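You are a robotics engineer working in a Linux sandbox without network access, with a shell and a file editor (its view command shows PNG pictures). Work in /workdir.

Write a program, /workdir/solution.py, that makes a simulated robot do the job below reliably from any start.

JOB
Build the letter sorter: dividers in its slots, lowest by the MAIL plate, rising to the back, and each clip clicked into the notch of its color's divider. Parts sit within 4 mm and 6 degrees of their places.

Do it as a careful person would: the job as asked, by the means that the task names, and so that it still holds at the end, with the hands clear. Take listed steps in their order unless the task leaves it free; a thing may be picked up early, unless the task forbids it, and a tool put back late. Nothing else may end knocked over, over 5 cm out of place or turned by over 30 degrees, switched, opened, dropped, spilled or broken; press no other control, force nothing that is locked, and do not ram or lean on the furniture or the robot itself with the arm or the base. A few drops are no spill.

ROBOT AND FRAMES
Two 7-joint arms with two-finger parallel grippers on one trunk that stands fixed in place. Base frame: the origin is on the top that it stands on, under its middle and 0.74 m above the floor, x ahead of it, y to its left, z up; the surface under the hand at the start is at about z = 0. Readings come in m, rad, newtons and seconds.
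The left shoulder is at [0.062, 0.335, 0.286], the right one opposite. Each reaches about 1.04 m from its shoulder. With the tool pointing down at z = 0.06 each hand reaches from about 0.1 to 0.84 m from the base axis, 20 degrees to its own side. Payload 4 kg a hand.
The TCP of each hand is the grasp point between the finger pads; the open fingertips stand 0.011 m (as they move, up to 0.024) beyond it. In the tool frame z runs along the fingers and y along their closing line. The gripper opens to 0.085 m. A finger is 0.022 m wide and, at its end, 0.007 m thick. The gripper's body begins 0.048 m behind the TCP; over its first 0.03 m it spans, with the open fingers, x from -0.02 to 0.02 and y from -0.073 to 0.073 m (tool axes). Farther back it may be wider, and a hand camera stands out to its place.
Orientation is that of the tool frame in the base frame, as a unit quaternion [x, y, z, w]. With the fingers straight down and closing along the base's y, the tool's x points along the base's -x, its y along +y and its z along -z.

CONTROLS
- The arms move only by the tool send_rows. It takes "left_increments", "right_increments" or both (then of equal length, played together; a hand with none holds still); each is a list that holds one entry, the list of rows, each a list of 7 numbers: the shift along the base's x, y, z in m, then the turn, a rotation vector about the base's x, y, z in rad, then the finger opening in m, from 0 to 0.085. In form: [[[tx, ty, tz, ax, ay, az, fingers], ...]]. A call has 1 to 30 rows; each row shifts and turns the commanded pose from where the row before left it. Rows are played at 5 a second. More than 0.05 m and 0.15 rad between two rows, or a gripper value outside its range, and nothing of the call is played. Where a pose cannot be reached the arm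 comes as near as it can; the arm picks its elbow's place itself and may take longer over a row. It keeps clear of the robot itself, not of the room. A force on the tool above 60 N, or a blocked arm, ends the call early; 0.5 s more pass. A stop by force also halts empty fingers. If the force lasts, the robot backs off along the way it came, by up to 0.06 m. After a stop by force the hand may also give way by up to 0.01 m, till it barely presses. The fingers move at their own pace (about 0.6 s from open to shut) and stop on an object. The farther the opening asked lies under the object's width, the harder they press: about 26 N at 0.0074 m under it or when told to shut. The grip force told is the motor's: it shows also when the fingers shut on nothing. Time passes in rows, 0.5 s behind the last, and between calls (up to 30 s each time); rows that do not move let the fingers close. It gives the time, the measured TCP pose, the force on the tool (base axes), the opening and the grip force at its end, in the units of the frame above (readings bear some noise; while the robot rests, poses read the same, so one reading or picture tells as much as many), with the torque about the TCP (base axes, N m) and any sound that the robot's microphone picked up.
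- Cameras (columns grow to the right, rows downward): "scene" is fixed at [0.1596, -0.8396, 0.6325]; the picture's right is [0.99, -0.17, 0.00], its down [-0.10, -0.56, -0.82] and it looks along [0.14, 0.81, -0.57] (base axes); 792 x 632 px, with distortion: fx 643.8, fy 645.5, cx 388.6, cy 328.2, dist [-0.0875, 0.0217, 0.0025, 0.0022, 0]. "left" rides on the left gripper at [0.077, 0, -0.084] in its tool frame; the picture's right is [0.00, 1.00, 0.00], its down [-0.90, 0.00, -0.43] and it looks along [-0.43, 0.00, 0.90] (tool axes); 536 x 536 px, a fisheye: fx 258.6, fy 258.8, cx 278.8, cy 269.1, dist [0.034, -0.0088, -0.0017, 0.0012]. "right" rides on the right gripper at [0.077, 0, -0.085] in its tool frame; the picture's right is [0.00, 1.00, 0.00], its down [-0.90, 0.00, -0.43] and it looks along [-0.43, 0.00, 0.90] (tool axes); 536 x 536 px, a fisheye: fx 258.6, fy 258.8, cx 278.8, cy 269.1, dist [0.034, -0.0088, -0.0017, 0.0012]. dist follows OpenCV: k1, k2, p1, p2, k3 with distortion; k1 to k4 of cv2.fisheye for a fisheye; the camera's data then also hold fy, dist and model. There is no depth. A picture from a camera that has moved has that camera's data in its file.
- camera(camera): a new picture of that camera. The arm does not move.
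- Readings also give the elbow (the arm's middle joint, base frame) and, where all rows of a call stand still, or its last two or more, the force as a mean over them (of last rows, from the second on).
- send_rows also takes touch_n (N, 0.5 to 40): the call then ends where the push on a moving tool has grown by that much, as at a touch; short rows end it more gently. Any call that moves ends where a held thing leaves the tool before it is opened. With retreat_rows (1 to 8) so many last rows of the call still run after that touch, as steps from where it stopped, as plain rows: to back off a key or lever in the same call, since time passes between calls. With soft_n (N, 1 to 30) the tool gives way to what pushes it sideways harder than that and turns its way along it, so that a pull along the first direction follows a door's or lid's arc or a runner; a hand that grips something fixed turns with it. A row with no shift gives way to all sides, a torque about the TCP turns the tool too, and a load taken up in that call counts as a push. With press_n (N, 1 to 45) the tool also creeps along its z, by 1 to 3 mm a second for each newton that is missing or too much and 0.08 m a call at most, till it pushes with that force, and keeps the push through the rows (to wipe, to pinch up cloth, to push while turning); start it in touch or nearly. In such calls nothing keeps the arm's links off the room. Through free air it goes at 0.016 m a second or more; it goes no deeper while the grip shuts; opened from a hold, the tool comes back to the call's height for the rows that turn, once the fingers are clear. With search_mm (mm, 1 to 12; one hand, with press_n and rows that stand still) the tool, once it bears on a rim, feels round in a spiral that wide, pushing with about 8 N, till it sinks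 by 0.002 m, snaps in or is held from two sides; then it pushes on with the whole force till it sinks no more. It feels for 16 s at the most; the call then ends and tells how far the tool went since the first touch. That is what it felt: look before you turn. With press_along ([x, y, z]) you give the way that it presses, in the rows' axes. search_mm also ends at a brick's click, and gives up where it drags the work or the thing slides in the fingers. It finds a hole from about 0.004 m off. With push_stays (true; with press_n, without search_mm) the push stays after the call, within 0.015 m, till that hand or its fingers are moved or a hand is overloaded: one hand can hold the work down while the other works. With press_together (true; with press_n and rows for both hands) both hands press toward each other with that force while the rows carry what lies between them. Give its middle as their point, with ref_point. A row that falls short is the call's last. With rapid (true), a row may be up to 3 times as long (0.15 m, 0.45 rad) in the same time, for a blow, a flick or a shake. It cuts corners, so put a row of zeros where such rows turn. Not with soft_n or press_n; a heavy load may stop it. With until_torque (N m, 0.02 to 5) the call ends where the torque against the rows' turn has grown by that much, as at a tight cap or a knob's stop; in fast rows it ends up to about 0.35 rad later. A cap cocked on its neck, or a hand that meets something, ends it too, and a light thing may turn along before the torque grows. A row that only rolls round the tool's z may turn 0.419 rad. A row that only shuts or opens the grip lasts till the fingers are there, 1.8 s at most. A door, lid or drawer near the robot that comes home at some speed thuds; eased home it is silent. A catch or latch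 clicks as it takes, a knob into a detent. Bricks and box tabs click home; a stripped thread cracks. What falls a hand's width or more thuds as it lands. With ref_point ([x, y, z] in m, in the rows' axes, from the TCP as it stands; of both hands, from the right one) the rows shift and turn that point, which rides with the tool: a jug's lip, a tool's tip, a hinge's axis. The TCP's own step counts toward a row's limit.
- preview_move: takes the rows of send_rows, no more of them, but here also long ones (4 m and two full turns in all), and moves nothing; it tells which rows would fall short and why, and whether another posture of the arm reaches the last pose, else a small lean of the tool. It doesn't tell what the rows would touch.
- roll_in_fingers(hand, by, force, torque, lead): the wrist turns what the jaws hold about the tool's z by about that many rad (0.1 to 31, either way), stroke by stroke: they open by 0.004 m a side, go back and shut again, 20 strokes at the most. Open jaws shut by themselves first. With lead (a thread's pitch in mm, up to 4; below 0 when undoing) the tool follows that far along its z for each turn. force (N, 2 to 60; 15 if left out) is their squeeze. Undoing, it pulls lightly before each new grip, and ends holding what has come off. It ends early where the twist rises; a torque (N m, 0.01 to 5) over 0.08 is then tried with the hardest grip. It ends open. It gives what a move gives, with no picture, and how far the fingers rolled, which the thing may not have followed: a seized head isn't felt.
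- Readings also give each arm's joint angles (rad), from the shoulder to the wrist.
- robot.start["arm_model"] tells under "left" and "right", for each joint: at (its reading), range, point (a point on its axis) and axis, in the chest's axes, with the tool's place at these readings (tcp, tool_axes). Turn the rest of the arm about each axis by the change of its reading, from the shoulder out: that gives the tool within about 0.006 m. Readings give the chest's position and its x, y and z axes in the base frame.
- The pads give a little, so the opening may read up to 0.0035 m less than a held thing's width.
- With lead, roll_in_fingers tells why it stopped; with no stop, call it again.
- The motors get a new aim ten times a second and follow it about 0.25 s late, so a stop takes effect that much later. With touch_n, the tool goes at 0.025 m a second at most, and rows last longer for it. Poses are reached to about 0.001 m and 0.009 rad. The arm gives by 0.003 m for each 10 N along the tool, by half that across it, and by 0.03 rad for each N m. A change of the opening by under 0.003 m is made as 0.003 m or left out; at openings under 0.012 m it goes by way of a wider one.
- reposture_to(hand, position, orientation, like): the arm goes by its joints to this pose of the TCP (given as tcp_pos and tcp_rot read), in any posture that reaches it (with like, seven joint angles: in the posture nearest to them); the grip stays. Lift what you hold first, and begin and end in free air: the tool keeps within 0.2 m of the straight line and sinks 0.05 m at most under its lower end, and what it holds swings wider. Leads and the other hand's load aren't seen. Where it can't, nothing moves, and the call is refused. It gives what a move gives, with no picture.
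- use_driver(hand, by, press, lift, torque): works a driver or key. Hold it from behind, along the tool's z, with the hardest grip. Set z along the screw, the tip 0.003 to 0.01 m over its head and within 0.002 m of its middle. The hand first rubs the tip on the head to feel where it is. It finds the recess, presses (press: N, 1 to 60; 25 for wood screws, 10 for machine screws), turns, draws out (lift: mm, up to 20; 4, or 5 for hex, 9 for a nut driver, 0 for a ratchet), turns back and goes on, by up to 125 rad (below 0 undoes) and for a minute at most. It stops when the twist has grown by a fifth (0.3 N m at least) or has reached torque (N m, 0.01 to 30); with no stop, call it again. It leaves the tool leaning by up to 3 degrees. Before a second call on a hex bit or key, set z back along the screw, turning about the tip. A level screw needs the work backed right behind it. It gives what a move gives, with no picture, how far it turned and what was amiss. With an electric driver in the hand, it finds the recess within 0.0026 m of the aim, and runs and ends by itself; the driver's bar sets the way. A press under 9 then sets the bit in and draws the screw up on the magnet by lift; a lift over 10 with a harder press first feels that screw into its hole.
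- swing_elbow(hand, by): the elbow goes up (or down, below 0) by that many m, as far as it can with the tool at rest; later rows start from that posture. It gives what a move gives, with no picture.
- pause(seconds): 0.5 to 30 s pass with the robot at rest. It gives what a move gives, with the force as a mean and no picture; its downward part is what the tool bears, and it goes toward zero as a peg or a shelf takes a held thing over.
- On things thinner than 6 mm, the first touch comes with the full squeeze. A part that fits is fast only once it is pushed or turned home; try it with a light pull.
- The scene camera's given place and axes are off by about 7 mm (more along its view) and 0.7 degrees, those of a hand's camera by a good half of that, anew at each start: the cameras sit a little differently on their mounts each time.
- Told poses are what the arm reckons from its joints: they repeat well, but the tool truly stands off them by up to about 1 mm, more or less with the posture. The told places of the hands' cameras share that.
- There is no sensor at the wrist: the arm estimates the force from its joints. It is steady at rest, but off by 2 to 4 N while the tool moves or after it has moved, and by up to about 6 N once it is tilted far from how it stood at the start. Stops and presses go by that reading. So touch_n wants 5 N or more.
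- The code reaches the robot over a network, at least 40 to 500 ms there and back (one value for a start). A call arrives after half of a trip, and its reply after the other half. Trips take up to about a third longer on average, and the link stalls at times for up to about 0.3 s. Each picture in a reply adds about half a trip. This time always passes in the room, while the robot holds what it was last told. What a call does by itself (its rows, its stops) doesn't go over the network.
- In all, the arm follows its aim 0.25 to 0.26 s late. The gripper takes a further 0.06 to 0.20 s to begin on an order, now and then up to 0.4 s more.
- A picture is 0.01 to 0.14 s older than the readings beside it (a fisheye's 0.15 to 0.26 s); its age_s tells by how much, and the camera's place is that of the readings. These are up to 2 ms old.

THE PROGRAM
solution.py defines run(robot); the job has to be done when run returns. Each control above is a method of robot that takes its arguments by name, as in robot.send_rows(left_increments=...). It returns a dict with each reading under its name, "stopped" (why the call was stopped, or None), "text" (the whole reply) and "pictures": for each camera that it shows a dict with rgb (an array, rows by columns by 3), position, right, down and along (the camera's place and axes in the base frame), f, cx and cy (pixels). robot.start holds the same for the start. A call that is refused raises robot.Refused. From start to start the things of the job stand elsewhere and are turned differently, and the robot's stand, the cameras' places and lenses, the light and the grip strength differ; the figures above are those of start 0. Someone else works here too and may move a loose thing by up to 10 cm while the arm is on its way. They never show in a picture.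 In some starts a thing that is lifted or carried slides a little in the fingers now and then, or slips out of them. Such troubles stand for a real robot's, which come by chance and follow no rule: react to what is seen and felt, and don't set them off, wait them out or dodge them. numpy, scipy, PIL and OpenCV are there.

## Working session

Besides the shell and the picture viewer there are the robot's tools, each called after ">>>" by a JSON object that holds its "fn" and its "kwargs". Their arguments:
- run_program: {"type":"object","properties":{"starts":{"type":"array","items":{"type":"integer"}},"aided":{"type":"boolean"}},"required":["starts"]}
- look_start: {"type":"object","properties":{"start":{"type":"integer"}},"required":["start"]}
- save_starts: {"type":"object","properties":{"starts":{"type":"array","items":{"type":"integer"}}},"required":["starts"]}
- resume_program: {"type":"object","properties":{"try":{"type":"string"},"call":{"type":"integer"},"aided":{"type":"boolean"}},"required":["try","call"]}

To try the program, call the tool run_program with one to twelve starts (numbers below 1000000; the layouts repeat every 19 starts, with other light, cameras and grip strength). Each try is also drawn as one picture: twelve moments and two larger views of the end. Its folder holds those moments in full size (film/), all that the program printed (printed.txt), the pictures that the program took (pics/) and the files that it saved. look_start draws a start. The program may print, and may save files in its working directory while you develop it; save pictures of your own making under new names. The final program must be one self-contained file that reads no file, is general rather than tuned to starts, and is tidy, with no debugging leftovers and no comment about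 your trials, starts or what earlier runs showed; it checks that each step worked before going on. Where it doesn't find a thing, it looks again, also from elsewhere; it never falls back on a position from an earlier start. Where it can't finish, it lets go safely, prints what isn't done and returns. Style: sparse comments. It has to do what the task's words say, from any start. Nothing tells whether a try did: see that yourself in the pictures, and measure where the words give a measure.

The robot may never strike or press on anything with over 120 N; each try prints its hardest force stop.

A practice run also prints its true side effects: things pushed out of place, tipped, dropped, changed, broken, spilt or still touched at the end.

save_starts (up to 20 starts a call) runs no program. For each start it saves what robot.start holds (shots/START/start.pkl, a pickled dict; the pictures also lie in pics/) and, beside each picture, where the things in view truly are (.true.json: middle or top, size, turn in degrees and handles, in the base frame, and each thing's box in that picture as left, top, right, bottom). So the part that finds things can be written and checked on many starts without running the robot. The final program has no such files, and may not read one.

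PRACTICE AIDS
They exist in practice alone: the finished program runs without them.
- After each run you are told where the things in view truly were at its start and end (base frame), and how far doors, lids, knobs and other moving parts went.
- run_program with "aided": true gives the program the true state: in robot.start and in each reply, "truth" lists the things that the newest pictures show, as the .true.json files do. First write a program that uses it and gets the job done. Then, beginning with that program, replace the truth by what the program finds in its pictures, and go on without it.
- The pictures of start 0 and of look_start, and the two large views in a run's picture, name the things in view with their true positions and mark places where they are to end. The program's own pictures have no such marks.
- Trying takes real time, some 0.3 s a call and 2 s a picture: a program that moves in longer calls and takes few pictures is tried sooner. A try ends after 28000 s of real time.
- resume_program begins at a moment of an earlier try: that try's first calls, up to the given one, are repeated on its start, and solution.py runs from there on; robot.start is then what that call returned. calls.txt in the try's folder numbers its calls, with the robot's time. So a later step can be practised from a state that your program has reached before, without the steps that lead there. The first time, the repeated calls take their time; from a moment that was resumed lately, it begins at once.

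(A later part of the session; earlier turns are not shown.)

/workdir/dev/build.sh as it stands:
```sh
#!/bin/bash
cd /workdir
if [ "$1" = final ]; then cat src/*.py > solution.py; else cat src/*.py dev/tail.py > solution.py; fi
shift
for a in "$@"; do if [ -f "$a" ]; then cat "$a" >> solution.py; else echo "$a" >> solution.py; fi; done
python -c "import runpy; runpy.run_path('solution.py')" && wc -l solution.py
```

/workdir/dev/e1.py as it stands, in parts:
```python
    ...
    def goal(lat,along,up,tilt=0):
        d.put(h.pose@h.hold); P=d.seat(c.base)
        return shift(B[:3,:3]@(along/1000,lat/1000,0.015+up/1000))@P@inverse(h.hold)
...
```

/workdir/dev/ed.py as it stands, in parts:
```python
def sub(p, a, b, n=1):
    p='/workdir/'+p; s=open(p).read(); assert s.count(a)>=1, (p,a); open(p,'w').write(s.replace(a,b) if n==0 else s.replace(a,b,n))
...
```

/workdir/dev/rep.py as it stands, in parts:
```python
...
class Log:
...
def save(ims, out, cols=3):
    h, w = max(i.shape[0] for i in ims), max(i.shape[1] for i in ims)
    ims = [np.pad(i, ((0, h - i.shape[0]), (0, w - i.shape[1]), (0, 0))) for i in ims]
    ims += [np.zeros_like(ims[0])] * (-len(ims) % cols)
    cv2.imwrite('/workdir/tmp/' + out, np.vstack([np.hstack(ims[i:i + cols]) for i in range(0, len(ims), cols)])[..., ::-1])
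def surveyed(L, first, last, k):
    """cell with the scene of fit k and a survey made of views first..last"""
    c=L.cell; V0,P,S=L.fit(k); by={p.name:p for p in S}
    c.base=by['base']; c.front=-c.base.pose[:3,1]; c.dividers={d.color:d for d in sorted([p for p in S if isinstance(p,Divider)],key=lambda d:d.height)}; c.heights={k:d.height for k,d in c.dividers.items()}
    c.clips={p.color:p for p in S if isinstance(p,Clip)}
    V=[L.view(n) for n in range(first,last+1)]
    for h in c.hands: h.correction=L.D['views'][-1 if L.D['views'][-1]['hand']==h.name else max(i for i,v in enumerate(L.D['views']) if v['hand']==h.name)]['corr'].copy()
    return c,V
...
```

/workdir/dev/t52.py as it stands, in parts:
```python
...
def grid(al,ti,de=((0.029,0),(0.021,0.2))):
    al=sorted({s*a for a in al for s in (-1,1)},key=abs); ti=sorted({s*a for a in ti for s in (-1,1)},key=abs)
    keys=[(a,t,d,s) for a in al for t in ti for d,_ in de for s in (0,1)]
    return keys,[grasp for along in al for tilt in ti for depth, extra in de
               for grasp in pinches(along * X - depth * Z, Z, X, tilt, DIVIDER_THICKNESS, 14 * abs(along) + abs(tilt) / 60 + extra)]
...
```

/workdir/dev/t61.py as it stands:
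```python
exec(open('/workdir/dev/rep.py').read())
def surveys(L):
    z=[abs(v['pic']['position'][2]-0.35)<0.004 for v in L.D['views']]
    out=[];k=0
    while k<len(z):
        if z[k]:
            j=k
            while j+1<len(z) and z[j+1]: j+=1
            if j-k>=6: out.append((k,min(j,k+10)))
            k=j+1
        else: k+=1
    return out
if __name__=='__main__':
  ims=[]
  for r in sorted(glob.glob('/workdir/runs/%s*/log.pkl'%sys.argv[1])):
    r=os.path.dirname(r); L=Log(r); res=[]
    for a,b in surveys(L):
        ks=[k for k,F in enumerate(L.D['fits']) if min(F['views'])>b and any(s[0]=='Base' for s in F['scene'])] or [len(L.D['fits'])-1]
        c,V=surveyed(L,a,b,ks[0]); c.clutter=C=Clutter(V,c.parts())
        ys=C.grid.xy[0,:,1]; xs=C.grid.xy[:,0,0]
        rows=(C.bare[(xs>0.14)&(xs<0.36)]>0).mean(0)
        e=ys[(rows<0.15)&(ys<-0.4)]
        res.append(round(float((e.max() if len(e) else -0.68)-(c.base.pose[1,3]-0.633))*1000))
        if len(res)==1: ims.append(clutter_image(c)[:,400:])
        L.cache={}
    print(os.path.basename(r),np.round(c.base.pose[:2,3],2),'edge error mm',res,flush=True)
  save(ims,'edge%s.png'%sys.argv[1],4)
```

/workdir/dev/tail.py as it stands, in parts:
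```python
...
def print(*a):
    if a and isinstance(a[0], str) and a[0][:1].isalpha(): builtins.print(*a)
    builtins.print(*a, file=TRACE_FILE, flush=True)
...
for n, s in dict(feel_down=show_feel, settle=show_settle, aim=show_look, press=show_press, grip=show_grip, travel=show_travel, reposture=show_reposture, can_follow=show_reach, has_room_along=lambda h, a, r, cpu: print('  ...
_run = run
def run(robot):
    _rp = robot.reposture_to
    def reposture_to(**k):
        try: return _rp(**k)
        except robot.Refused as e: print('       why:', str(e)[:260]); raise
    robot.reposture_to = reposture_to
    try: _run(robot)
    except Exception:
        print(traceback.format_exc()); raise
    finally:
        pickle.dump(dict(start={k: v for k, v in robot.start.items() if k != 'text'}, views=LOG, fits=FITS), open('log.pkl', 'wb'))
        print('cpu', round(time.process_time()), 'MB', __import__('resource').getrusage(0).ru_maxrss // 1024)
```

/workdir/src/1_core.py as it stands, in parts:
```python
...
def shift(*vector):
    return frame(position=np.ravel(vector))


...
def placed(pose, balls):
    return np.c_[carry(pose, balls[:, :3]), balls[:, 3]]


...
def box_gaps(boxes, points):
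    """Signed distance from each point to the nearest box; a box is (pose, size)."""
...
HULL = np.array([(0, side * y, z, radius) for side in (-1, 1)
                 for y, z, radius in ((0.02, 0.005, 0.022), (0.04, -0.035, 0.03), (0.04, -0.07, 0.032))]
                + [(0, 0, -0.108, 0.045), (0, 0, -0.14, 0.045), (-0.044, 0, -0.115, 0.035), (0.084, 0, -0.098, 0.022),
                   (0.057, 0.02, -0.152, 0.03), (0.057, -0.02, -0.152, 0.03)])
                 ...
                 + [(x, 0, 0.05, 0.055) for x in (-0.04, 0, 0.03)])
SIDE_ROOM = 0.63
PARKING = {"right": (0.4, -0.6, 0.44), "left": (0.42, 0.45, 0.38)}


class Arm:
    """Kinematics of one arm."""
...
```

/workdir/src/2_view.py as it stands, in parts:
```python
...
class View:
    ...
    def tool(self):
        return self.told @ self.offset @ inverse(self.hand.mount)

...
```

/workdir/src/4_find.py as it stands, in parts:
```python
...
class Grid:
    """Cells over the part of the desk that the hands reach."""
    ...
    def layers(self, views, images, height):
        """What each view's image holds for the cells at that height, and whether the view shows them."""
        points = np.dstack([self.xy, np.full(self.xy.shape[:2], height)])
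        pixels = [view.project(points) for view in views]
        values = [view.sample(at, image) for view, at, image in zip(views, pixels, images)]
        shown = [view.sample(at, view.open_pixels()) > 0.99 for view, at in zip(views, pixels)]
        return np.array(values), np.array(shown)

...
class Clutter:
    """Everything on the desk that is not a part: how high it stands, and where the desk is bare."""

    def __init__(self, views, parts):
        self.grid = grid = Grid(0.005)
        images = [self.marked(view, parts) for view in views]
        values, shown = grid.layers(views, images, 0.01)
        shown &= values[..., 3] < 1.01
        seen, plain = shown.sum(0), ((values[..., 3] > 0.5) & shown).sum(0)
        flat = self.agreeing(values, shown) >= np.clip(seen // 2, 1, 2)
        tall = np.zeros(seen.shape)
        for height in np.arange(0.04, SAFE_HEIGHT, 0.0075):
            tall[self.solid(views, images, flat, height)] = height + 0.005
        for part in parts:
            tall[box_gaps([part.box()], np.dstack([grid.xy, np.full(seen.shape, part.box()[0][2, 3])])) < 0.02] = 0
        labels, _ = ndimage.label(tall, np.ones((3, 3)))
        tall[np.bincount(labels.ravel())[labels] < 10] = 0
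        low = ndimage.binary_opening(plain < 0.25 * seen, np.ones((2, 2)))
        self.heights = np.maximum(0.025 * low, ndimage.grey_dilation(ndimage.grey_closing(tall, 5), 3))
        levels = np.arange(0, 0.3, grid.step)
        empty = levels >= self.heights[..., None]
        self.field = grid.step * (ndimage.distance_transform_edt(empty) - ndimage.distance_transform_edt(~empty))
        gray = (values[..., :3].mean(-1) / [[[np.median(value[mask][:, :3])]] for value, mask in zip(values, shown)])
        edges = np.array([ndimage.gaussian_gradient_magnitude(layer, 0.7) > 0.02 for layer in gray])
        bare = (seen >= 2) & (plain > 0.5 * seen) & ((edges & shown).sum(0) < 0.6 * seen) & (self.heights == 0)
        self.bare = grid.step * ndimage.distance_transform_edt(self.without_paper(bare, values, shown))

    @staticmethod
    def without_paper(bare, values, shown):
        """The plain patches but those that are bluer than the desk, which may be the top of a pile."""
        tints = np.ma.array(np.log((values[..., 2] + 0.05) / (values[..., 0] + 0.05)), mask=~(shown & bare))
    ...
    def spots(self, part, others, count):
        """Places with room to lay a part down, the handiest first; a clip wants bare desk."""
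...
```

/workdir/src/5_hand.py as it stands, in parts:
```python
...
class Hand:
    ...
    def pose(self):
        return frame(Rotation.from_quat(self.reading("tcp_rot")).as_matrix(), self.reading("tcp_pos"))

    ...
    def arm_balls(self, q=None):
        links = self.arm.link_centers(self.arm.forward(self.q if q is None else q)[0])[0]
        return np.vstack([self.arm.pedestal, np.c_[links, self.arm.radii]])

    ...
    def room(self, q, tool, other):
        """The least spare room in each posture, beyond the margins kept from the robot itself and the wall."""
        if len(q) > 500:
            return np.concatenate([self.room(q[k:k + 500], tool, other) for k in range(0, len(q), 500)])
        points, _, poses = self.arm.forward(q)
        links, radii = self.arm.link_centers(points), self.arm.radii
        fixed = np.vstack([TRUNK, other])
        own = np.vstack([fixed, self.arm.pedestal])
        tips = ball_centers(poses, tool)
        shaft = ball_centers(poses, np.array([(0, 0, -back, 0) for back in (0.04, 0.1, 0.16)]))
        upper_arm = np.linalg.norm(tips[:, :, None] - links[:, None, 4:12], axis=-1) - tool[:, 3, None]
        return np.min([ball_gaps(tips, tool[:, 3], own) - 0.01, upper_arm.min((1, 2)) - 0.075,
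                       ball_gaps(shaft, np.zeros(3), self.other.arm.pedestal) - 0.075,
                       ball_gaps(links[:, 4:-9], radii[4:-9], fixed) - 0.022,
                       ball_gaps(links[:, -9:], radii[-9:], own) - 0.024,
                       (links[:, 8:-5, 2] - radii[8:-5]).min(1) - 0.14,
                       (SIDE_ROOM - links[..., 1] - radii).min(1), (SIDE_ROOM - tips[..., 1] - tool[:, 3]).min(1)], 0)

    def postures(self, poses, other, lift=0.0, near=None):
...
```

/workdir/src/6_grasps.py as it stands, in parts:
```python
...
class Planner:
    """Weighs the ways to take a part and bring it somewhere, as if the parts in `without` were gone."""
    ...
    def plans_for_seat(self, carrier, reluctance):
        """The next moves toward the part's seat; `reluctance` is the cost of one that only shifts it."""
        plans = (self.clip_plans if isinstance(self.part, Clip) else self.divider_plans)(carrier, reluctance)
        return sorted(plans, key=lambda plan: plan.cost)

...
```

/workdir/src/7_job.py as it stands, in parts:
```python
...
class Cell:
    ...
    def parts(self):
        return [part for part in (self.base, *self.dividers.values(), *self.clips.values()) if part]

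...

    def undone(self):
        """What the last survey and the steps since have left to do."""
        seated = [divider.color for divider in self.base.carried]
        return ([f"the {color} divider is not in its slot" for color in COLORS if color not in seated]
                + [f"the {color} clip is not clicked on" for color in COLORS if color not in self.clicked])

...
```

```bash
cd /workdir && cat dev/ed.py && grep -n "SIDE_ROOM\|self.bare = \|def gaps\|def part_gaps" src/*.py && python - <<'E'
exec(open('dev/ed.py').read())
import glob
F={k:glob.glob(f'src/{k}_*.py')[0] for k in range(1,8)}
def where(s): return next(f for f in F.values() if s in open(f).read())
def s(a,b): sub(where(a),a,b)
s("SIDE_ROOM = 0.63\n","""SIDE_ROOM = 0.63
# The desk reaches at least this far to the right. Tall things stand beyond its end: up to which x, and how far off.
NEAREST_END = -0.43
NEIGHBORS, NEIGHBOR_HEIGHT = ((0.17, 0.12), (0.37, 0.29)), 0.36
""")
s("""        self.bare = grid.step * ndimage.distance_transform_edt(self.without_paper(bare, values, shown))
""","""        self.bare = grid.step * ndimage.distance_transform_edt(self.without_paper(bare, values, shown))
        xs, ys = grid.xy[:, 0, 0], grid.xy[0, :, 1]
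        off_desk = (self.bare[(xs > 0.14) & (xs < 0.36)] > 0).mean(0) < 0.15
        self.end = ys[off_desk & (ys < NEAREST_END)].max(initial=ys[0])
""")
s('''"""Everything on the desk that is not a part: how high it stands, and where the desk is bare."""''',
  '''"""Everything on the desk that is not a part: how high it stands, and where the desk is bare and ends."""''')
s('''beyond the margins kept from the robot itself and the wall."""''','''beyond the margins kept from the robot and the furniture."""''')
s("""                       (SIDE_ROOM - links[..., 1] - radii).min(1), (SIDE_ROOM - tips[..., 1] - tool[:, 3]).min(1)], 0)
""","""                       (self.cell.side_gaps(links) - radii).min(1), (self.cell.side_gaps(tips) - tool[:, 3]).min(1)], 0)
""")
s("""    def undone(self):
""","""    def side_gaps(self, points):
        \"\"\"How far points keep, beyond a margin, from the wall on the left and the things past the desk's right end.\"\"\"
        end = self.clutter.end if self.clutter else NEAREST_END
        boxes = [(shift(x - 0.5, end - off - 0.5, 0), (1, 1, 2 * NEIGHBOR_HEIGHT)) for x, off in NEIGHBORS]
        return np.minimum(SIDE_ROOM - points[..., 1], box_gaps(boxes, points) - 0.015)

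    def undone(self):
""")
E
diff -r bak/src_final_A src; awk 'length>120' src/*.py
cat > dev/t62.py <<'E'
exec(open('/workdir/dev/t61.py').read().split("if __name__")[0])
import time
def describe(c,clip):
    p=Planner(c,clip).plans_for_seat(c.dividers[clip.color],2.2)
    if not p: return 'none'
    p=p[0]; kind='seat' if p.goal[2,3]>0.03 else ('tip' if abs(p.goal[2,:3]@clip.up)<0.5 else 'shift')
    return '%s %.1f'%(kind,p.cost)
ON=NEIGHBORS
for r in sys.argv[1:]:
    L=Log(r); a,b=surveys(L)[1]
    ks=[k for k,F in enumerate(L.D['fits']) if min(F['views'])>b and any(s[0]=='Base' for s in F['scene'])]
    c,V=surveyed(L,a,b,ks[0]); c.clutter=Clutter(V,c.parts()); res=[]
    for clip in c.clips.values():
        NEIGHBORS=((0,2),); x=describe(c,clip); NEIGHBORS=ON; y=describe(c,clip)
        res.append('%s %s'%(clip.color[0],x if x==y else x+' -> '+y))
    print(r,np.round(c.base.pose[:2,3],2),round(c.clutter.end,3),res,flush=True)
E
(python dev/t62.py 032_start32 032_start34 032_start36 032_start38 032_start40 032_start45 032_start49 022_start25 022_start28 & python dev/t62.py 028_start1 028_start2 028_start3 028_start4 028_start6 028_start7 028_start9 028_start11 022_start27; wait)
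```

```text
def sub(p, a, b, n=1):
    p='/workdir/'+p; s=open(p).read(); assert s.count(a)>=1, (p,a); open(p,'w').write(s.replace(a,b) if n==0 else s.replace(a,b,n))
def between(p, a, b, new):
    p='/workdir/'+p; s=open(p).read(); i=s.index(a); j=s.index(b,i) if b else len(s); open(p,'w').write(s[:i]+new+s[j:])
src/1_core.py:147:SIDE_ROOM = 0.63
src/4_find.py:263:        self.bare = grid.step * ndimage.distance_transform_edt(self.without_paper(bare, values, shown))
src/4_find.py:313:    def gaps(self, points):
src/5_hand.py:83:                       (SIDE_ROOM - links[..., 1] - radii).min(1), (SIDE_ROOM - tips[..., 1] - tool[:, 3]).min(1)], 0)
src/7_job.py:28:    def part_gaps(self, points, but=()):
src/7_job.py:31:    def gaps(self, points, doubt=0.0):
diff -r bak/src_final_A/1_core.py src/1_core.py
147a148,150
> # The desk reaches at least this far to the right. Tall things stand beyond its end: up to which x, and how far off.
> NEAREST_END = -0.43
> NEIGHBORS, NEIGHBOR_HEIGHT = ((0.17, 0.12), (0.37, 0.29)), 0.36
diff -r bak/src_final_A/4_find.py src/4_find.py
239c239
<     """Everything on the desk that is not a part: how high it stands, and where the desk is bare."""
---
>     """Everything on the desk that is not a part: how high it stands, and where the desk is bare and ends."""
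263a264,266
>         xs, ys = grid.xy[:, 0, 0], grid.xy[0, :, 1]
>         off_desk = (self.bare[(xs > 0.14) & (xs < 0.36)] > 0).mean(0) < 0.15
>         self.end = ys[off_desk & (ys < NEAREST_END)].max(initial=ys[0])
diff -r bak/src_final_A/5_hand.py src/5_hand.py
68c68
<         """The least spare room in each posture, beyond the margins kept from the robot itself and the wall."""
---
>         """The least spare room in each posture, beyond the margins kept from the robot and the furniture."""
83c83
<                        (SIDE_ROOM - links[..., 1] - radii).min(1), (SIDE_ROOM - tips[..., 1] - tool[:, 3]).min(1)], 0)
---
>                        (self.cell.side_gaps(links) - radii).min(1), (self.cell.side_gaps(tips) - tool[:, 3]).min(1)], 0)
diff -r bak/src_final_A/7_job.py src/7_job.py
35a36,41
>     def side_gaps(self, points):
>         """How far points keep, beyond a margin, from the wall on the left and the things past the desk's right end."""
>         end = self.clutter.end if self.clutter else NEAREST_END
>         boxes = [(shift(x - 0.5, end - off - 0.5, 0), (1, 1, 2 * NEIGHBOR_HEIGHT)) for x, off in NEIGHBORS]
>         return np.minimum(SIDE_ROOM - points[..., 1], box_gaps(boxes, points) - 0.015)
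> 
032_start32 [0.26 0.19] -0.435 ['r tip 0.9', 'y shift 2.7', 'g shift 2.3', 'b tip 1.6']
032_start34 [0.26 0.04] -0.58 ['r tip 1.8', 'y shift 2.7', 'g shift 2.8', 'b shift 2.9']
032_start36 [0.26 0.04] -0.58 ['r shift 4.6', 'y seat 1.0', 'g shift 2.9', 'b seat 0.6']
032_start38 [0.21 0.09] -0.53 ['r shift 2.6', 'y shift 3.5 -> shift 3.7', 'g shift 3.4', 'b shift 2.3']
032_start40 [0.21 0.19] -0.435 ['r shift 2.4', 'y shift 3.3', 'g shift 2.8', 'b tip 2.2']
032_start45 [0.21 0.19] -0.435 ['r shift 2.7', 'y tip 1.1', 'g tip 2.0', 'b tip 1.6']
032_start49 [0.21 0.19] -0.435 ['r tip 1.8', 'y tip 1.6', 'g shift 2.4', 'b seat 0.6']
022_start25 [0.26 0.14] -0.48 ['r tip 0.9', 'y shift 2.9', 'g tip 1.4 -> shift 2.6', 'b shift 2.6 -> shift 2.7']
022_start28 [0.26 0.09] -0.53 ['r shift 2.8', 'y seat 0.2', 'g tip 1.0 -> tip 1.5', 'b seat 0.2']
Traceback (most recent call last):
  File "/workdir/dev/t62.py", line 12, in <module>
    c,V=surveyed(L,a,b,ks[0]); c.clutter=Clutter(V,c.parts()); res=[]
                       ~~^^^
IndexError: list index out of range
```

```bash
cd /workdir && python - <<'E'
exec(open('dev/ed.py').read())
sub('dev/tail.py',"_run = run\n","""LEAST = [1.0]
_cg2 = Hand.check_grip
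def check_grip2(self):
    if self.name == 'right':
        balls = np.vstack([self.arm_balls()[len(self.arm.pedestal):], placed(self.pose, HULL)])
        g = self.cell.side_gaps(balls[:, :3]) - balls[:, 3] + 0.015
        LEAST[0] = min(LEAST[0], g.min())
        if g.min() < 0.015: print('       SIDE %.0f mm at %.0f s' % (g.min() * 1000, self.cell.reply['t']), 'ball', g.argmin(), np.round(balls[g.argmin()], 2))
    _cg2(self)
Hand.check_grip = check_grip2
_run = run
""")
sub('dev/tail.py',"        print('cpu', round(","        print('least side gap mm', round(LEAST[0] * 1000))\n        print('cpu', round(")
E
dev/build.sh dev
```

```text
1992 solution.py
```

>>> {"fn": "run_program", "kwargs": {"starts": [53,34,25,38], "aided": false}}

```text
start 53: the program ran to its end; ended at 1443 s after 655 calls; force stops 0; side effects: none; picture: runs/035_start53/film.png
truly, at the start (base frame, m): red striped divider middle [0.221, -0.172, 0.038], turned -90.0 degrees; yellow striped divider middle [0.215, 0.255, 0.046], turned -90.0 degrees; green striped divider middle [0.275, 0.255, 0.054], turned -90.0 degrees; blue striped divider middle [0.281, -0.172, 0.062], turned -90.0 degrees; red label clip middle [0.341, -0.259, 0.007], turned 159.0 degrees; yellow label clip middle [0.219, -0.366, 0.007], turned 69.0 degrees; green label clip middle [0.282, -0.34, 0.007], turned 92.0 degrees; blue label clip middle [0.216, -0.305, 0.007], turned -28.0 degrees; button of the blue pen middle [0.473, -0.424, 0.121], slid to -0.0 (shut 0.0, open 0.006); button of the side black pen middle [0.447, -0.447, 0.12], slid to -0.0 (shut 0.0, open 0.006); button of the rear black pen middle [0.467, -0.384, 0.121], slid to -0.0 (shut 0.0, open 0.006); button of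 the front black pen middle [0.402, -0.429, 0.127], slid to -0.0 (shut 0.0, open 0.006); teal marker cap middle [0.447, -0.378, 0.117], turned -164.0 degrees; green highlighter cap middle [0.411, -0.395, 0.107], turned -163.0 degrees; black pen middle [0.447, -0.414, 0.06], turned 144.0 degrees; blue pen middle [0.437, -0.422, 0.061], turned 152.0 degrees
truly, at the end (base frame, m): red striped divider middle [0.22, 0.04, 0.042], turned -90.0 degrees; yellow striped divider middle [0.248, 0.04, 0.05], turned -90.0 degrees; green striped divider middle [0.276, 0.04, 0.058], turned -90.0 degrees; blue striped divider middle [0.304, 0.04, 0.066], turned -90.0 degrees; red label clip middle [0.22, 0.04, 0.069], turned 90.0 degrees; yellow label clip middle [0.248, 0.04, 0.085], turned -90.0 degrees; green label clip middle [0.276, 0.04, 0.101], turned 90.0 degrees; blue label clip middle [0.304, 0.04, 0.117], turned 90.0 degrees; near louvred closet door middle [0.595, 0.679, 0.281], turned to -0.0 degrees (shut 0.0, open 75.0); rose quartz stone middle [0.399, 0.457, 0.063], turned -85.0 degrees; button of the front black pen middle [0.402, -0.429, 0.127], slid to -0.0 (shut 0.0, open 0.006); button of the side black pen middle [0.447, -0.447, 0.12], slid to -0.0 (shut 0.0, open 0.006); dried starfish middle [0.334, 0.544, 0.043], turned -42.0 degrees; navy box lid middle [0.326, 0.516, 0.019], turned -92.0 degrees; button of the blue pen middle [0.473, -0.424, 0.121], slid to -0.0 (shut 0.0, open 0.006); green highlighter cap middle [0.411, -0.395, 0.107], turned -163.0 degrees
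truly, parts that move: button of the blue pen slides from 0 (shut) to 6 (open) mm: -0 at the start, -0 to -0 on the way, -0 at the end; button of the side black pen slides from 0 (shut) to 6 (open) mm: -0 at the start, -0 to -0 on the way, -0 at the end; button of the rear black pen slides from 0 (shut) to 6 (open) mm: -0 at the start, -0 to -0 on the way, -0 at the end; button of the front black pen slides from 0 (shut) to 6 (open) mm: -0 at the start, -0 to -0 on the way, -0 at the end; near louvred closet door turns from 0 (shut) to 75 (open) degrees: -0 at the start, -0 to -0 on the way, -0 at the end
Looking again: the red clip is not where it was.
The letter sorter is built.
least side gap mm -5
cpu 131 MB 510

start 34: the program ran to its end; ended at 1183 s after 623 calls; force stops 0; side effects: none; picture: runs/035_start34/film.png
truly, at the start (base frame, m): red striped divider middle [0.221, -0.172, 0.038], turned -90.0 degrees; yellow striped divider middle [0.215, 0.255, 0.046], turned -90.0 degrees; green striped divider middle [0.275, 0.255, 0.054], turned -90.0 degrees; blue striped divider middle [0.281, -0.172, 0.062], turned -90.0 degrees; red label clip middle [0.341, -0.259, 0.007], turned 159.0 degrees; yellow label clip middle [0.219, -0.366, 0.007], turned 69.0 degrees; green label clip middle [0.282, -0.34, 0.007], turned 92.0 degrees; blue label clip middle [0.216, -0.305, 0.007], turned -28.0 degrees; teal marker cap middle [0.447, -0.378, 0.117], turned -164.0 degrees; button of the rear black pen middle [0.467, -0.384, 0.121], slid to -0.0 (shut 0.0, open 0.006); green highlighter cap middle [0.411, -0.395, 0.107], turned -163.0 degrees; button of the front black pen middle [0.402, -0.429, 0.127], slid to -0.0 (shut 0.0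, open 0.006); stapled clinic bill middle [0.565, 0.093, 0.002], turned 76.0 degrees; water bill envelope middle [0.596, 0.105, 0.021], turned 1.0 degrees; folded receipt middle [0.598, 0.111, 0.022], turned 0.0 degrees; gas bill envelope middle [0.608, 0.088, 0.019], turned 2.0 degrees
truly, at the end (base frame, m): red striped divider middle [0.22, 0.04, 0.042], turned -90.0 degrees; yellow striped divider middle [0.248, 0.04, 0.05], turned -90.0 degrees; green striped divider middle [0.276, 0.041, 0.058], turned -90.0 degrees; blue striped divider middle [0.304, 0.04, 0.066], turned -90.0 degrees; red label clip middle [0.22, 0.04, 0.069], turned -90.0 degrees; yellow label clip middle [0.248, 0.04, 0.085], turned 91.0 degrees; green label clip middle [0.276, 0.041, 0.101], turned -90.0 degrees; blue label clip middle [0.304, 0.04, 0.117], turned -90.0 degrees; near louvred closet door middle [0.595, 0.679, 0.281], turned to -0.0 degrees (shut 0.0, open 75.0); rose quartz stone middle [0.399, 0.457, 0.063], turned -85.0 degrees; button of the front black pen middle [0.402, -0.429, 0.127], slid to -0.0 (shut 0.0, open 0.006); button of the side black pen middle [0.447, -0.447, 0.12], slid to -0.0 (shut 0.0, open 0.006); dried starfish middle [0.334, 0.544, 0.043], turned -42.0 degrees; navy box lid middle [0.326, 0.516, 0.019], turned -92.0 degrees; button of the blue pen middle [0.473, -0.424, 0.121], slid to -0.0 (shut 0.0, open 0.006); green highlighter cap middle [0.411, -0.395, 0.107], turned -163.0 degrees
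truly, parts that move: button of the rear black pen slides from 0 (shut) to 6 (open) mm: -0 at the start, -0 to -0 on the way, -0 at the end; button of the front black pen slides from 0 (shut) to 6 (open) mm: -0 at the start, -0 to -0 on the way, -0 at the end; button of the blue pen slides from 0 (shut) to 6 (open) mm: -0 at the start, -0 to -0 on the way, -0 at the end; button of the side black pen slides from 0 (shut) to 6 (open) mm: -0 at the start, -0 to -0 on the way, -0 at the end; near louvred closet door turns from 0 (shut) to 75 (open) degrees: -0 at the start, -0 to -0 on the way, -0 at the end
The letter sorter is built.
least side gap mm 27
cpu 116 MB 488

start 25: the program ran to its end; ended at 1379 s after 625 calls; force stops 0; side effects: none; picture: runs/035_start25/film.png
truly, at the start (base frame, m): red striped divider middle [0.205, -0.066, 0.038], turned -86.0 degrees; yellow striped divider middle [0.215, 0.355, 0.046], turned -90.0 degrees; green striped divider middle [0.275, 0.355, 0.054], turned -90.0 degrees; blue striped divider middle [0.265, -0.062, 0.062], turned -86.0 degrees; red label clip middle [0.312, -0.186, 0.007], turned -151.0 degrees; yellow label clip middle [0.334, -0.399, 0.007], turned 60.0 degrees; green label clip middle [0.21, -0.309, 0.007], turned 0.0 degrees; blue label clip middle [0.23, -0.238, 0.007], turned -35.0 degrees; button of the rear black pen middle [0.467, -0.284, 0.121], slid to -0.0 (shut 0.0, open 0.006); teal marker cap middle [0.447, -0.278, 0.117], turned -164.0 degrees; button of the blue pen middle [0.473, -0.324, 0.121], slid to -0.0 (shut 0.0, open 0.006); green highlighter cap middle [0.411, -0.295, 0.107], turned -163.0 degrees; button of the front black pen middle [0.402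, -0.329, 0.127], slid to -0.0 (shut 0.0, open 0.006); button of the side black pen middle [0.447, -0.347, 0.12], slid to -0.0 (shut 0.0, open 0.006); black pen middle [0.447, -0.314, 0.06], turned 144.0 degrees; black pen middle [0.419, -0.304, 0.063], turned 170.0 degrees
truly, at the end (base frame, m): red striped divider middle [0.22, 0.14, 0.042], turned -90.0 degrees; yellow striped divider middle [0.248, 0.14, 0.05], turned -90.0 degrees; green striped divider middle [0.276, 0.14, 0.058], turned -90.0 degrees; blue striped divider middle [0.304, 0.14, 0.066], turned -90.0 degrees; red label clip middle [0.22, 0.14, 0.069], turned -90.0 degrees; yellow label clip middle [0.248, 0.14, 0.085], turned 90.0 degrees; green label clip middle [0.276, 0.14, 0.101], turned 89.0 degrees; blue label clip middle [0.304, 0.14, 0.117], turned 90.0 degrees; rose quartz stone middle [0.399, 0.557, 0.063], turned -85.0 degrees; near louvred closet door middle [0.595, 0.779, 0.281], turned to -0.0 degrees (shut 0.0, open 75.0); note sheet middle [0.38, 0.387, 0.0], its own corners [[0.331, 0.463, 0.0], [0.291, 0.371, 0.0], [0.428, 0.311, 0.0], [0.469, 0.402, 0.0]], 100% lying open; navy box lid middle [0.326, 0.616, 0.019], turned -92.0 degrees; dried starfish middle [0.334, 0.644, 0.043], turned -42.0 degrees; button of the side black pen middle [0.447, -0.347, 0.12], slid to -0.0 (shut 0.0, open 0.006); labelled envelope middle [0.517, 0.577, 0.001], turned -99.0 degrees; button of the front black pen middle [0.402, -0.329, 0.127], slid to -0.0 (shut 0.0, open 0.006)
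truly, parts that move: button of the rear black pen slides from 0 (shut) to 6 (open) mm: -0 at the start, -0 to -0 on the way, -0 at the end; button of the blue pen slides from 0 (shut) to 6 (open) mm: -0 at the start, -0 to -0 on the way, -0 at the end; button of the front black pen slides from 0 (shut) to 6 (open) mm: -0 at the start, -0 to -0 on the way, -0 at the end; button of the side black pen slides from 0 (shut) to 6 (open) mm: -0 at the start, -0 to -0 on the way, -0 at the end; near louvred closet door turns from 0 (shut) to 75 (open) degrees: -0 at the start, -0 to -0 on the way, -0 at the end
Looking again: the red clip is not where it was.
The letter sorter is built.
least side gap mm 16
cpu 131 MB 484

start 38: the program ran to its end; ended at 1297 s after 607 calls; force stops 0; side effects: blank sheet on the floor; blank sheet was pushed out of place; picture: runs/035_start38/film.png
truly, at the start (base frame, m): red striped divider middle [0.203, -0.107, 0.038], turned -102.0 degrees; yellow striped divider middle [0.165, 0.323, 0.046], turned -89.0 degrees; green striped divider middle [0.225, 0.324, 0.054], turned -89.0 degrees; blue striped divider middle [0.261, -0.12, 0.062], turned -102.0 degrees; red label clip middle [0.252, -0.286, 0.007], turned 34.0 degrees; yellow label clip middle [0.171, -0.353, 0.007], turned 90.0 degrees; green label clip middle [0.25, -0.398, 0.007], turned 123.0 degrees; blue label clip middle [0.196, -0.269, 0.007], turned -107.0 degrees; button of the front black pen middle [0.352, -0.379, 0.127], slid to -0.0 (shut 0.0, open 0.006); button of the blue pen middle [0.423, -0.374, 0.121], slid to -0.0 (shut 0.0, open 0.006); button of the side black pen middle [0.397, -0.397, 0.12], slid to -0.0 (shut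 0.0, open 0.006); button of the rear black pen middle [0.417, -0.334, 0.121], slid to -0.0 (shut 0.0, open 0.006); teal marker cap middle [0.397, -0.328, 0.117], turned -164.0 degrees; green highlighter cap middle [0.361, -0.345, 0.107], turned -163.0 degrees; black pen middle [0.369, -0.354, 0.063], turned 170.0 degrees; blue pen middle [0.387, -0.372, 0.061], turned 152.0 degrees
truly, at the end (base frame, m): red striped divider middle [0.17, 0.09, 0.042], turned -90.0 degrees; yellow striped divider middle [0.198, 0.09, 0.05], turned -90.0 degrees; green striped divider middle [0.226, 0.09, 0.058], turned -90.0 degrees; blue striped divider middle [0.254, 0.09, 0.066], turned -90.0 degrees; red label clip middle [0.17, 0.09, 0.069], turned -90.0 degrees; yellow label clip middle [0.198, 0.09, 0.085], turned 90.0 degrees; green label clip middle [0.226, 0.09, 0.101], turned 90.0 degrees; blue label clip middle [0.254, 0.09, 0.117], turned -90.0 degrees; near louvred closet door middle [0.545, 0.729, 0.281], turned to -0.0 degrees (shut 0.0, open 75.0); rose quartz stone middle [0.349, 0.507, 0.063], turned -85.0 degrees; button of the side black pen middle [0.397, -0.397, 0.12], slid to -0.0 (shut 0.0, open 0.006); button of the front black pen middle [0.352, -0.379, 0.127], slid to -0.0 (shut 0.0, open 0.006); labelled envelope middle [0.467, 0.527, 0.001], turned -99.0 degrees; button of the blue pen middle [0.423, -0.374, 0.121], slid to -0.0 (shut 0.0, open 0.006); black pen middle [0.575, 0.53, 0.029], turned -66.0 degrees; dried starfish middle [0.284, 0.594, 0.043], turned -42.0 degrees
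truly, parts that move: button of the front black pen slides from 0 (shut) to 6 (open) mm: -0 at the start, -0 to -0 on the way, -0 at the end; button of the blue pen slides from 0 (shut) to 6 (open) mm: -0 at the start, -0 to -0 on the way, -0 at the end; button of the side black pen slides from 0 (shut) to 6 (open) mm: -0 at the start, -0 to -0 on the way, -0 at the end; button of the rear black pen slides from 0 (shut) to 6 (open) mm: -0 at the start, -0 to -0 on the way, -0 at the end; near louvred closet door turns from 0 (shut) to 75 (open) degrees: -0 at the start, -0 to -0 on the way, -0 at the end; top pages of the notebook turns from 0 (shut) to 178 (open) degrees: -0 at the start, -0 to -0 on the way, -0 at the end; closet side desk drawer slides from 0 (shut) to 300 (open) mm: 0 at the start, 0 to 0 on the way, 0 at the end; room side desk drawer slides from 0 (shut) to 300 (open) mm: 0 at the start, 0 to 0 on the way, 0 at the end
The letter sorter is built.
least side gap mm 58
cpu 115 MB 505
```

```bash
cd /workdir && grep -n SIDE runs/035_start53/trace.txt; grep -v -E "fit#|settle|held " runs/035_start38/trace.txt | cut -c1-200 | sed -n '/mount_clip/,$p' | head -120
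```

```text
212:       SIDE 12 mm at 955 s ball 18 [ 0.23 -0.68  0.38  0.05]
213:       SIDE 7 mm at 956 s ball 18 [ 0.23 -0.69  0.37  0.05]
214:       SIDE 9 mm at 957 s ball 18 [ 0.23 -0.69  0.37  0.05]
216:       SIDE -5 mm at 960 s ball 17 [ 0.21 -0.69  0.38  0.05]
218:       SIDE -5 mm at 962 s ball 17 [ 0.21 -0.69  0.38  0.05]
   514 mount_clip red clip red divider
       plans 0 cpu 0.0 []
       plans 43 cpu 2.9 [(2.59, 'left', [0.0, 19.0, 0.0], 0, [0.32, -0.22, 0.01])]
       shut to 28.0 reads 40.0 [-1.0, -1.4, 0.6]
       grip left 0.04 44.0 [-1.0, -1.4, 0.6]
   559 set_down left
       low way True z [65. 65. 65.] n 47
       feel 36.7 of 45.0  
       plans 4 cpu 0.7 [(0.78, 'left', [0.0, 19.0, 15.0], 45, [0.48, 0.34, 0.01])]
       shut to 28.0 reads 40.0 [0.2, -0.4, 1.0]
       grip left 0.04 43.5 [0.2, -0.4, 1.0]
   616 set_down left
       low way True z [66. 74. 78.] n 65
       feel 35.5 of 45.0  
       plans 10 cpu 0.2 [(0.39, 'left', [0.0, 0.0, 23.0], 0, [0.17, 0.09, 0.07])]
       shut to 2.0 reads 13.6 [-1.0, -1.0, 0.4]
       grip left 0.0136 44.3 [-1.0, -1.0, 0.4]
   665 click_on left red clip red divider
       low way True z [ 76. 106. 176.] n 35
       feel 16.5 of 21.0 off [-0.0, 0.3, 3.4] 
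       press True off [-0.1, 0.1, -1.0] [0.1, 3.4, 16.3]
       press True off [-0.1, 0.1, -1.0] [0.1, 3.4, 16.3]
   691 mount_clip yellow clip yellow divider
       plans 0 cpu 0.0 []
       plans 5 cpu 0.6 [(3.68, 'right', [0.0, 21.0, 11.0], 30, [0.63, -0.41, 0.01])]
       shut to 28.0 reads 40.0 [3.1, -1.0, 2.3]
       grip right 0.04 43.8 [3.1, -1.0, 2.3]
   724 set_down right
       low way True z [ 69. 157. 216.] n 39
       feel 35.8 of 45.0  
       plans 4 cpu 0.8 [(0.85, 'right', [0.0, 18.0, 16.0], 52, [0.6, -0.47, 0.01])]
       shut to 28.0 reads 40.0 [1.7, -2.9, -2.4]
       grip right 0.04 44.0 [1.7, -2.9, -2.4]
   777 set_down right
       low way True z [65. 74. 77.] n 44
       feel 35.0 of 45.0  
       plans 10 cpu 0.2 [(0.4, 'right', [0.0, 0.0, 23.0], 0, [0.2, 0.09, 0.09])]
       shut to 2.0 reads 13.6 [2.3, -1.0, 2.6]
       grip right 0.0136 43.6 [2.3, -1.0, 2.6]
   827 click_on right yellow clip yellow divider
       low way True z [ 76.  86. 176.] n 59
       feel 19.4 of 21.0 off [-0.5, -0.1, 1.0] 
       press True off [-0.1, -0.1, -0.5] [-0.1, -3.9, 15.7]
       press True off [-0.1, -0.1, -0.5] [-0.1, -3.9, 15.7]
   857 mount_clip green clip green divider
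       plans 0 cpu 0.0 []
       plans 7 cpu 0.7 [(3.5, 'right', [-6.0, 22.0, 0.0], 15, [0.63, -0.41, 0.01])]
       shut to 13.0 reads 24.8 [1.4, -0.9, 2.6]
       grip right 0.0248 43.0 [1.4, -0.9, 2.6]
   889 set_down right
       low way True z [ 70. 158. 203.] n 41
       feel 34.9 of 45.0  snap
       plans 4 cpu 0.6 [(1.11, 'right', [0.0, 18.0, 16.0], 52, [0.6, -0.47, 0.01])]
       cannot reach
       shut to 28.0 reads 40.0 [1.5, -1.7, 0.0]
       grip right 0.04 43.9 [1.5, -1.7, 0.0]
   954 set_down right
       low way False z [68. 75. 78.] n 32
       feel 37.0 of 45.0  snap
       plans 10 cpu 0.1 [(0.43, 'right', [0.0, 0.0, 23.0], 0, [0.23, 0.09, 0.1])]
       shut to 2.0 reads 13.6 [1.9, -0.7, 0.2]
       grip right 0.0136 43.9 [1.9, -0.7, 0.2]
  1004 click_on right green clip green divider
       low way True z [ 76.  86. 176.] n 58
       feel 18.4 of 21.0 off [-0.1, 0.5, 1.5] 
       press True off [-0.3, 0.8, 0.1] [0.8, -6.4, 17.8]
       press True off [-0.3, 0.8, 0.1] [0.8, -6.4, 17.8]
  1032 mount_clip blue clip blue divider
       plans 0 cpu 0.0 []
       plans 35 cpu 2.0 [(2.31, 'left', [0.0, -19.0, 0.0], 0, [0.32, -0.22, 0.01])]
       shut to 28.0 reads 40.0 [0.8, -0.4, -0.5]
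       grip left 0.04 43.7 [0.8, -0.4, -0.5]
  1068 set_down left
       low way True z [65. 65. 65.] n 12
       feel 36.3 of 45.0  snap
       plans 4 cpu 0.6 [(0.78, 'left', [0.0, -19.0, 15.0], 45, [0.48, 0.34, 0.01])]
       shut to 28.0 reads 40.0 [-0.6, -0.8, 0.1]
       grip left 0.04 43.7 [-0.6, -0.8, 0.1]
  1122 set_down left
       low way True z [66. 74. 78.] n 65
       feel 35.3 of 45.0  snap
       plans 10 cpu 0.1 [(0.32, 'left', [0.0, 0.0, 23.0], 0, [0.25, 0.09, 0.12])]
       shut to 2.0 reads 13.6 [-0.6, -1.8, -0.1]
       grip left 0.0136 44.2 [-0.6, -1.8, -0.1]
  1174 click_on left blue clip blue divider
       low way True z [ 76.  76. 176.] n 31
       feel 19.0 of 21.0 off [0.0, 0.3, 0.9] 
       press True off [-0.0, 1.1, -0.3] [-0.3, 3.0, 15.6]
       press True off [-0.0, 1.1, -0.3] [-0.3, 3.0, 15.6]
  1196 back_off 
       other posture right [-0.63 -0.01 -0.14  2.01 -0.    1.14 -2.65] [-0.42 -0.02  0.06  2.02  0.    1.13 -2.65]
  1296 surveyed cpu 9 views..91 corr [[0.0, 2.5, -1.9, -0.2, 0.3, -0.2], [-0.6, -3.3, -0.5, -0.4, -0.2, 0.2]]
        base  [212.2  89.9   1. ] yaw -90.2 up [-0.  0.  1.] ['red divider', 'yellow divider', 'green divider', 'blue divider']
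        red divider 0.065 [170.   89.9  75. ] yaw 89.9 up [0. 0. 1.] ['red clip']
        yellow divider 0.081 [198.4  89.9  91. ] yaw 89.9 up [ 0. -0.  1.] ['yellow clip']
        green divider 0.097 [226.3  89.8 107. ] yaw 89.9 up [ 0. -0.  1.] ['green clip']
        blue divider 0.113 [254.3  89.6 123. ] yaw 89.9 up [ 0. -0.  1.] ['blue clip']
        red clip  [170.   89.9  69.5] yaw -90.1 up [-0. -0.  1.] []
        yellow clip  [198.4  89.9  85.5] yaw 89.9 up [ 0. -0.  1.] []
        green clip  [226.3  89.8 101.5] yaw 89.9 up [ 0. -0.  1.] []
        blue clip  [254.1  89.6 117.4] yaw 89.9 up [ 0. -0.  1.] []
The letter sorter is built.
least side gap mm 58
cpu 115 MB 505
```

View /workdir/runs/035_start38/film.png

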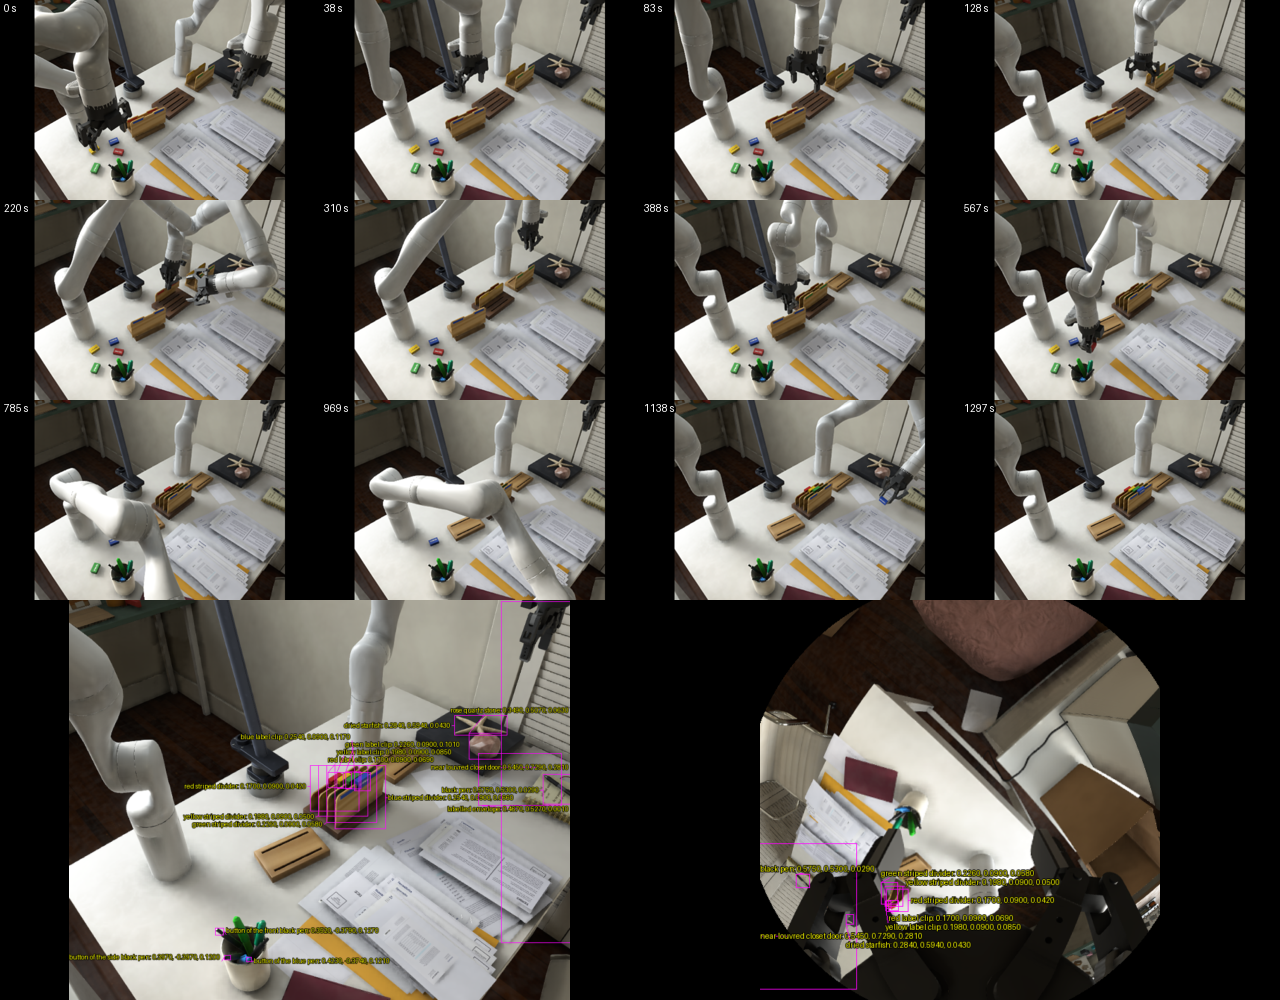

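```bash
cd /workdir && grep -h -o -E "\[0\.[0-9]+, -?0\.[0-9]+, 0\.0[0-2]\]\)\]" runs/022*/trace.txt runs/023*/trace.txt runs/032*/trace.txt | python -c "
import sys,re,collections
c=collections.Counter()
for l in sys.stdin:
    x,y,z=map(float,re.findall(r'-?\d\.\d+',l)); c[(round(x*10)/10,round(y*10)/10)]+=1
print('old',sorted(c.items()))"; grep -o -E "\[0\.[0-9]+, -?0\.[0-9]+, 0\.0[0-2]\]\)\]" runs/035*/trace.txt | tr '\n' ' '
cat > dev/t63.py <<'E'
exec(open('/workdir/dev/t61.py').read().split("if __name__")[0])
ims=[]
for r in sys.argv[1:]:
    L=Log(r); a,b=surveys(L)[1]
    ks=[k for k,F in enumerate(L.D['fits']) if min(F['views'])>b and any(s[0]=='Base' for s in F['scene'])]
    c,V=surveyed(L,a,b,ks[0]); c.clutter=C=Clutter(V,c.parts())
    g=Grid(0.005/3); vals,shown=g.layers(V,[v.rgb for v in V],0.0)
    top=np.ma.median(np.ma.array(vals,mask=np.repeat(~shown[...,None],3,-1)),0).filled(0)
    top=np.ascontiguousarray(np.clip(top*210,0,255).astype(np.uint8))
    mask=cv2.resize((C.bare>0).astype(np.uint8),top.shape[1::-1],interpolation=cv2.INTER_NEAREST)
    cv2.drawContours(top,cv2.findContours(mask,cv2.RETR_LIST,cv2.CHAIN_APPROX_NONE)[0],-1,(0,200,0),1)
    clip=c.clips['green']
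    for k,s in enumerate(C.spots(clip,[p for p in c.parts() if p is not clip],16)):
        cv2.circle(top,tuple(((s-Grid.LOW)/g.step)[::-1].astype(int)),5,(255,0,0) if k<5 else (255,0,255),-1)
    top=np.ascontiguousarray(top[::-1,::-1]); cv2.putText(top,r,(5,400),0,0.6,(255,255,0),2); ims.append(top)
save(ims,'tops.png',2)
E
python dev/t63.py 035_start38 035_start53 035_start25 032_start32 032_start40 032_start36
```

```text
old [((0.2, -0.5), 4), ((0.2, -0.4), 7), ((0.2, -0.3), 32), ((0.2, -0.2), 20), ((0.2, -0.1), 13), ((0.3, -0.5), 2), ((0.3, -0.3), 8), ((0.3, -0.2), 14), ((0.4, -0.3), 1), ((0.4, -0.2), 1), ((0.4, 0.1), 1), ((0.4, 0.2), 3), ((0.4, 0.3), 2), ((0.5, 0.0), 1), ((0.5, 0.3), 1), ((0.5, 0.4), 2), ((0.6, -0.4), 1), ((0.6, -0.1), 2)]
runs/035_start25/trace.txt:[0.31, -0.25, 0.01])] runs/035_start25/trace.txt:[0.34, -0.19, 0.01])] runs/035_start25/trace.txt:[0.34, -0.19, 0.01])] runs/035_start25/trace.txt:[0.34, -0.19, 0.01])] runs/035_start25/trace.txt:[0.25, -0.39, 0.01])] runs/035_start25/trace.txt:[0.34, -0.19, 0.01])] runs/035_start25/trace.txt:[0.34, -0.19, 0.01])] runs/035_start25/trace.txt:[0.34, -0.19, 0.01])] runs/035_start34/trace.txt:[0.28, -0.44, 0.01])] runs/035_start34/trace.txt:[0.37, -0.33, 0.01])] runs/035_start34/trace.txt:[0.32, -0.45, 0.01])] runs/035_start34/trace.txt:[0.28, -0.44, 0.01])] runs/035_start34/trace.txt:[0.16, -0.44, 0.01])] runs/035_start34/trace.txt:[0.25, -0.45, 0.01])] runs/035_start34/trace.txt:[0.37, -0.33, 0.01])] runs/035_start34/trace.txt:[0.32, -0.44, 0.01])] runs/035_start34/trace.txt:[0.28, -0.44, 0.01])] runs/035_start34/trace.txt:[0.28, -0.48, 0.01])] runs/035_start38/trace.txt:[0.32, -0.22, 0.01])] runs/035_start38/trace.txt:[0.48, 0.34, 0.01])] runs/035_start38/trace.txt:[0.63, -0.41, 0.01])] runs/035_start38/trace.txt:[0.6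, -0.47, 0.01])] runs/035_start38/trace.txt:[0.63, -0.41, 0.01])] runs/035_start38/trace.txt:[0.6, -0.47, 0.01])] runs/035_start38/trace.txt:[0.32, -0.22, 0.01])] runs/035_start38/trace.txt:[0.48, 0.34, 0.01])] runs/035_start53/trace.txt:[0.32, -0.43, 0.01])] runs/035_start53/trace.txt:[0.36, -0.29, 0.01])] runs/035_start53/trace.txt:[0.35, -0.28, 0.01])] runs/035_start53/trace.txt:[0.28, -0.44, 0.01])] runs/035_start53/trace.txt:[0.35, -0.28, 0.01])] runs/035_start53/trace.txt:[0.35, -0.28, 0.01])] runs/035_start53/trace.txt:[0.27, -0.44, 0.01])] runs/035_start53/trace.txt:[0.36, -0.29, 0.01])] 
```

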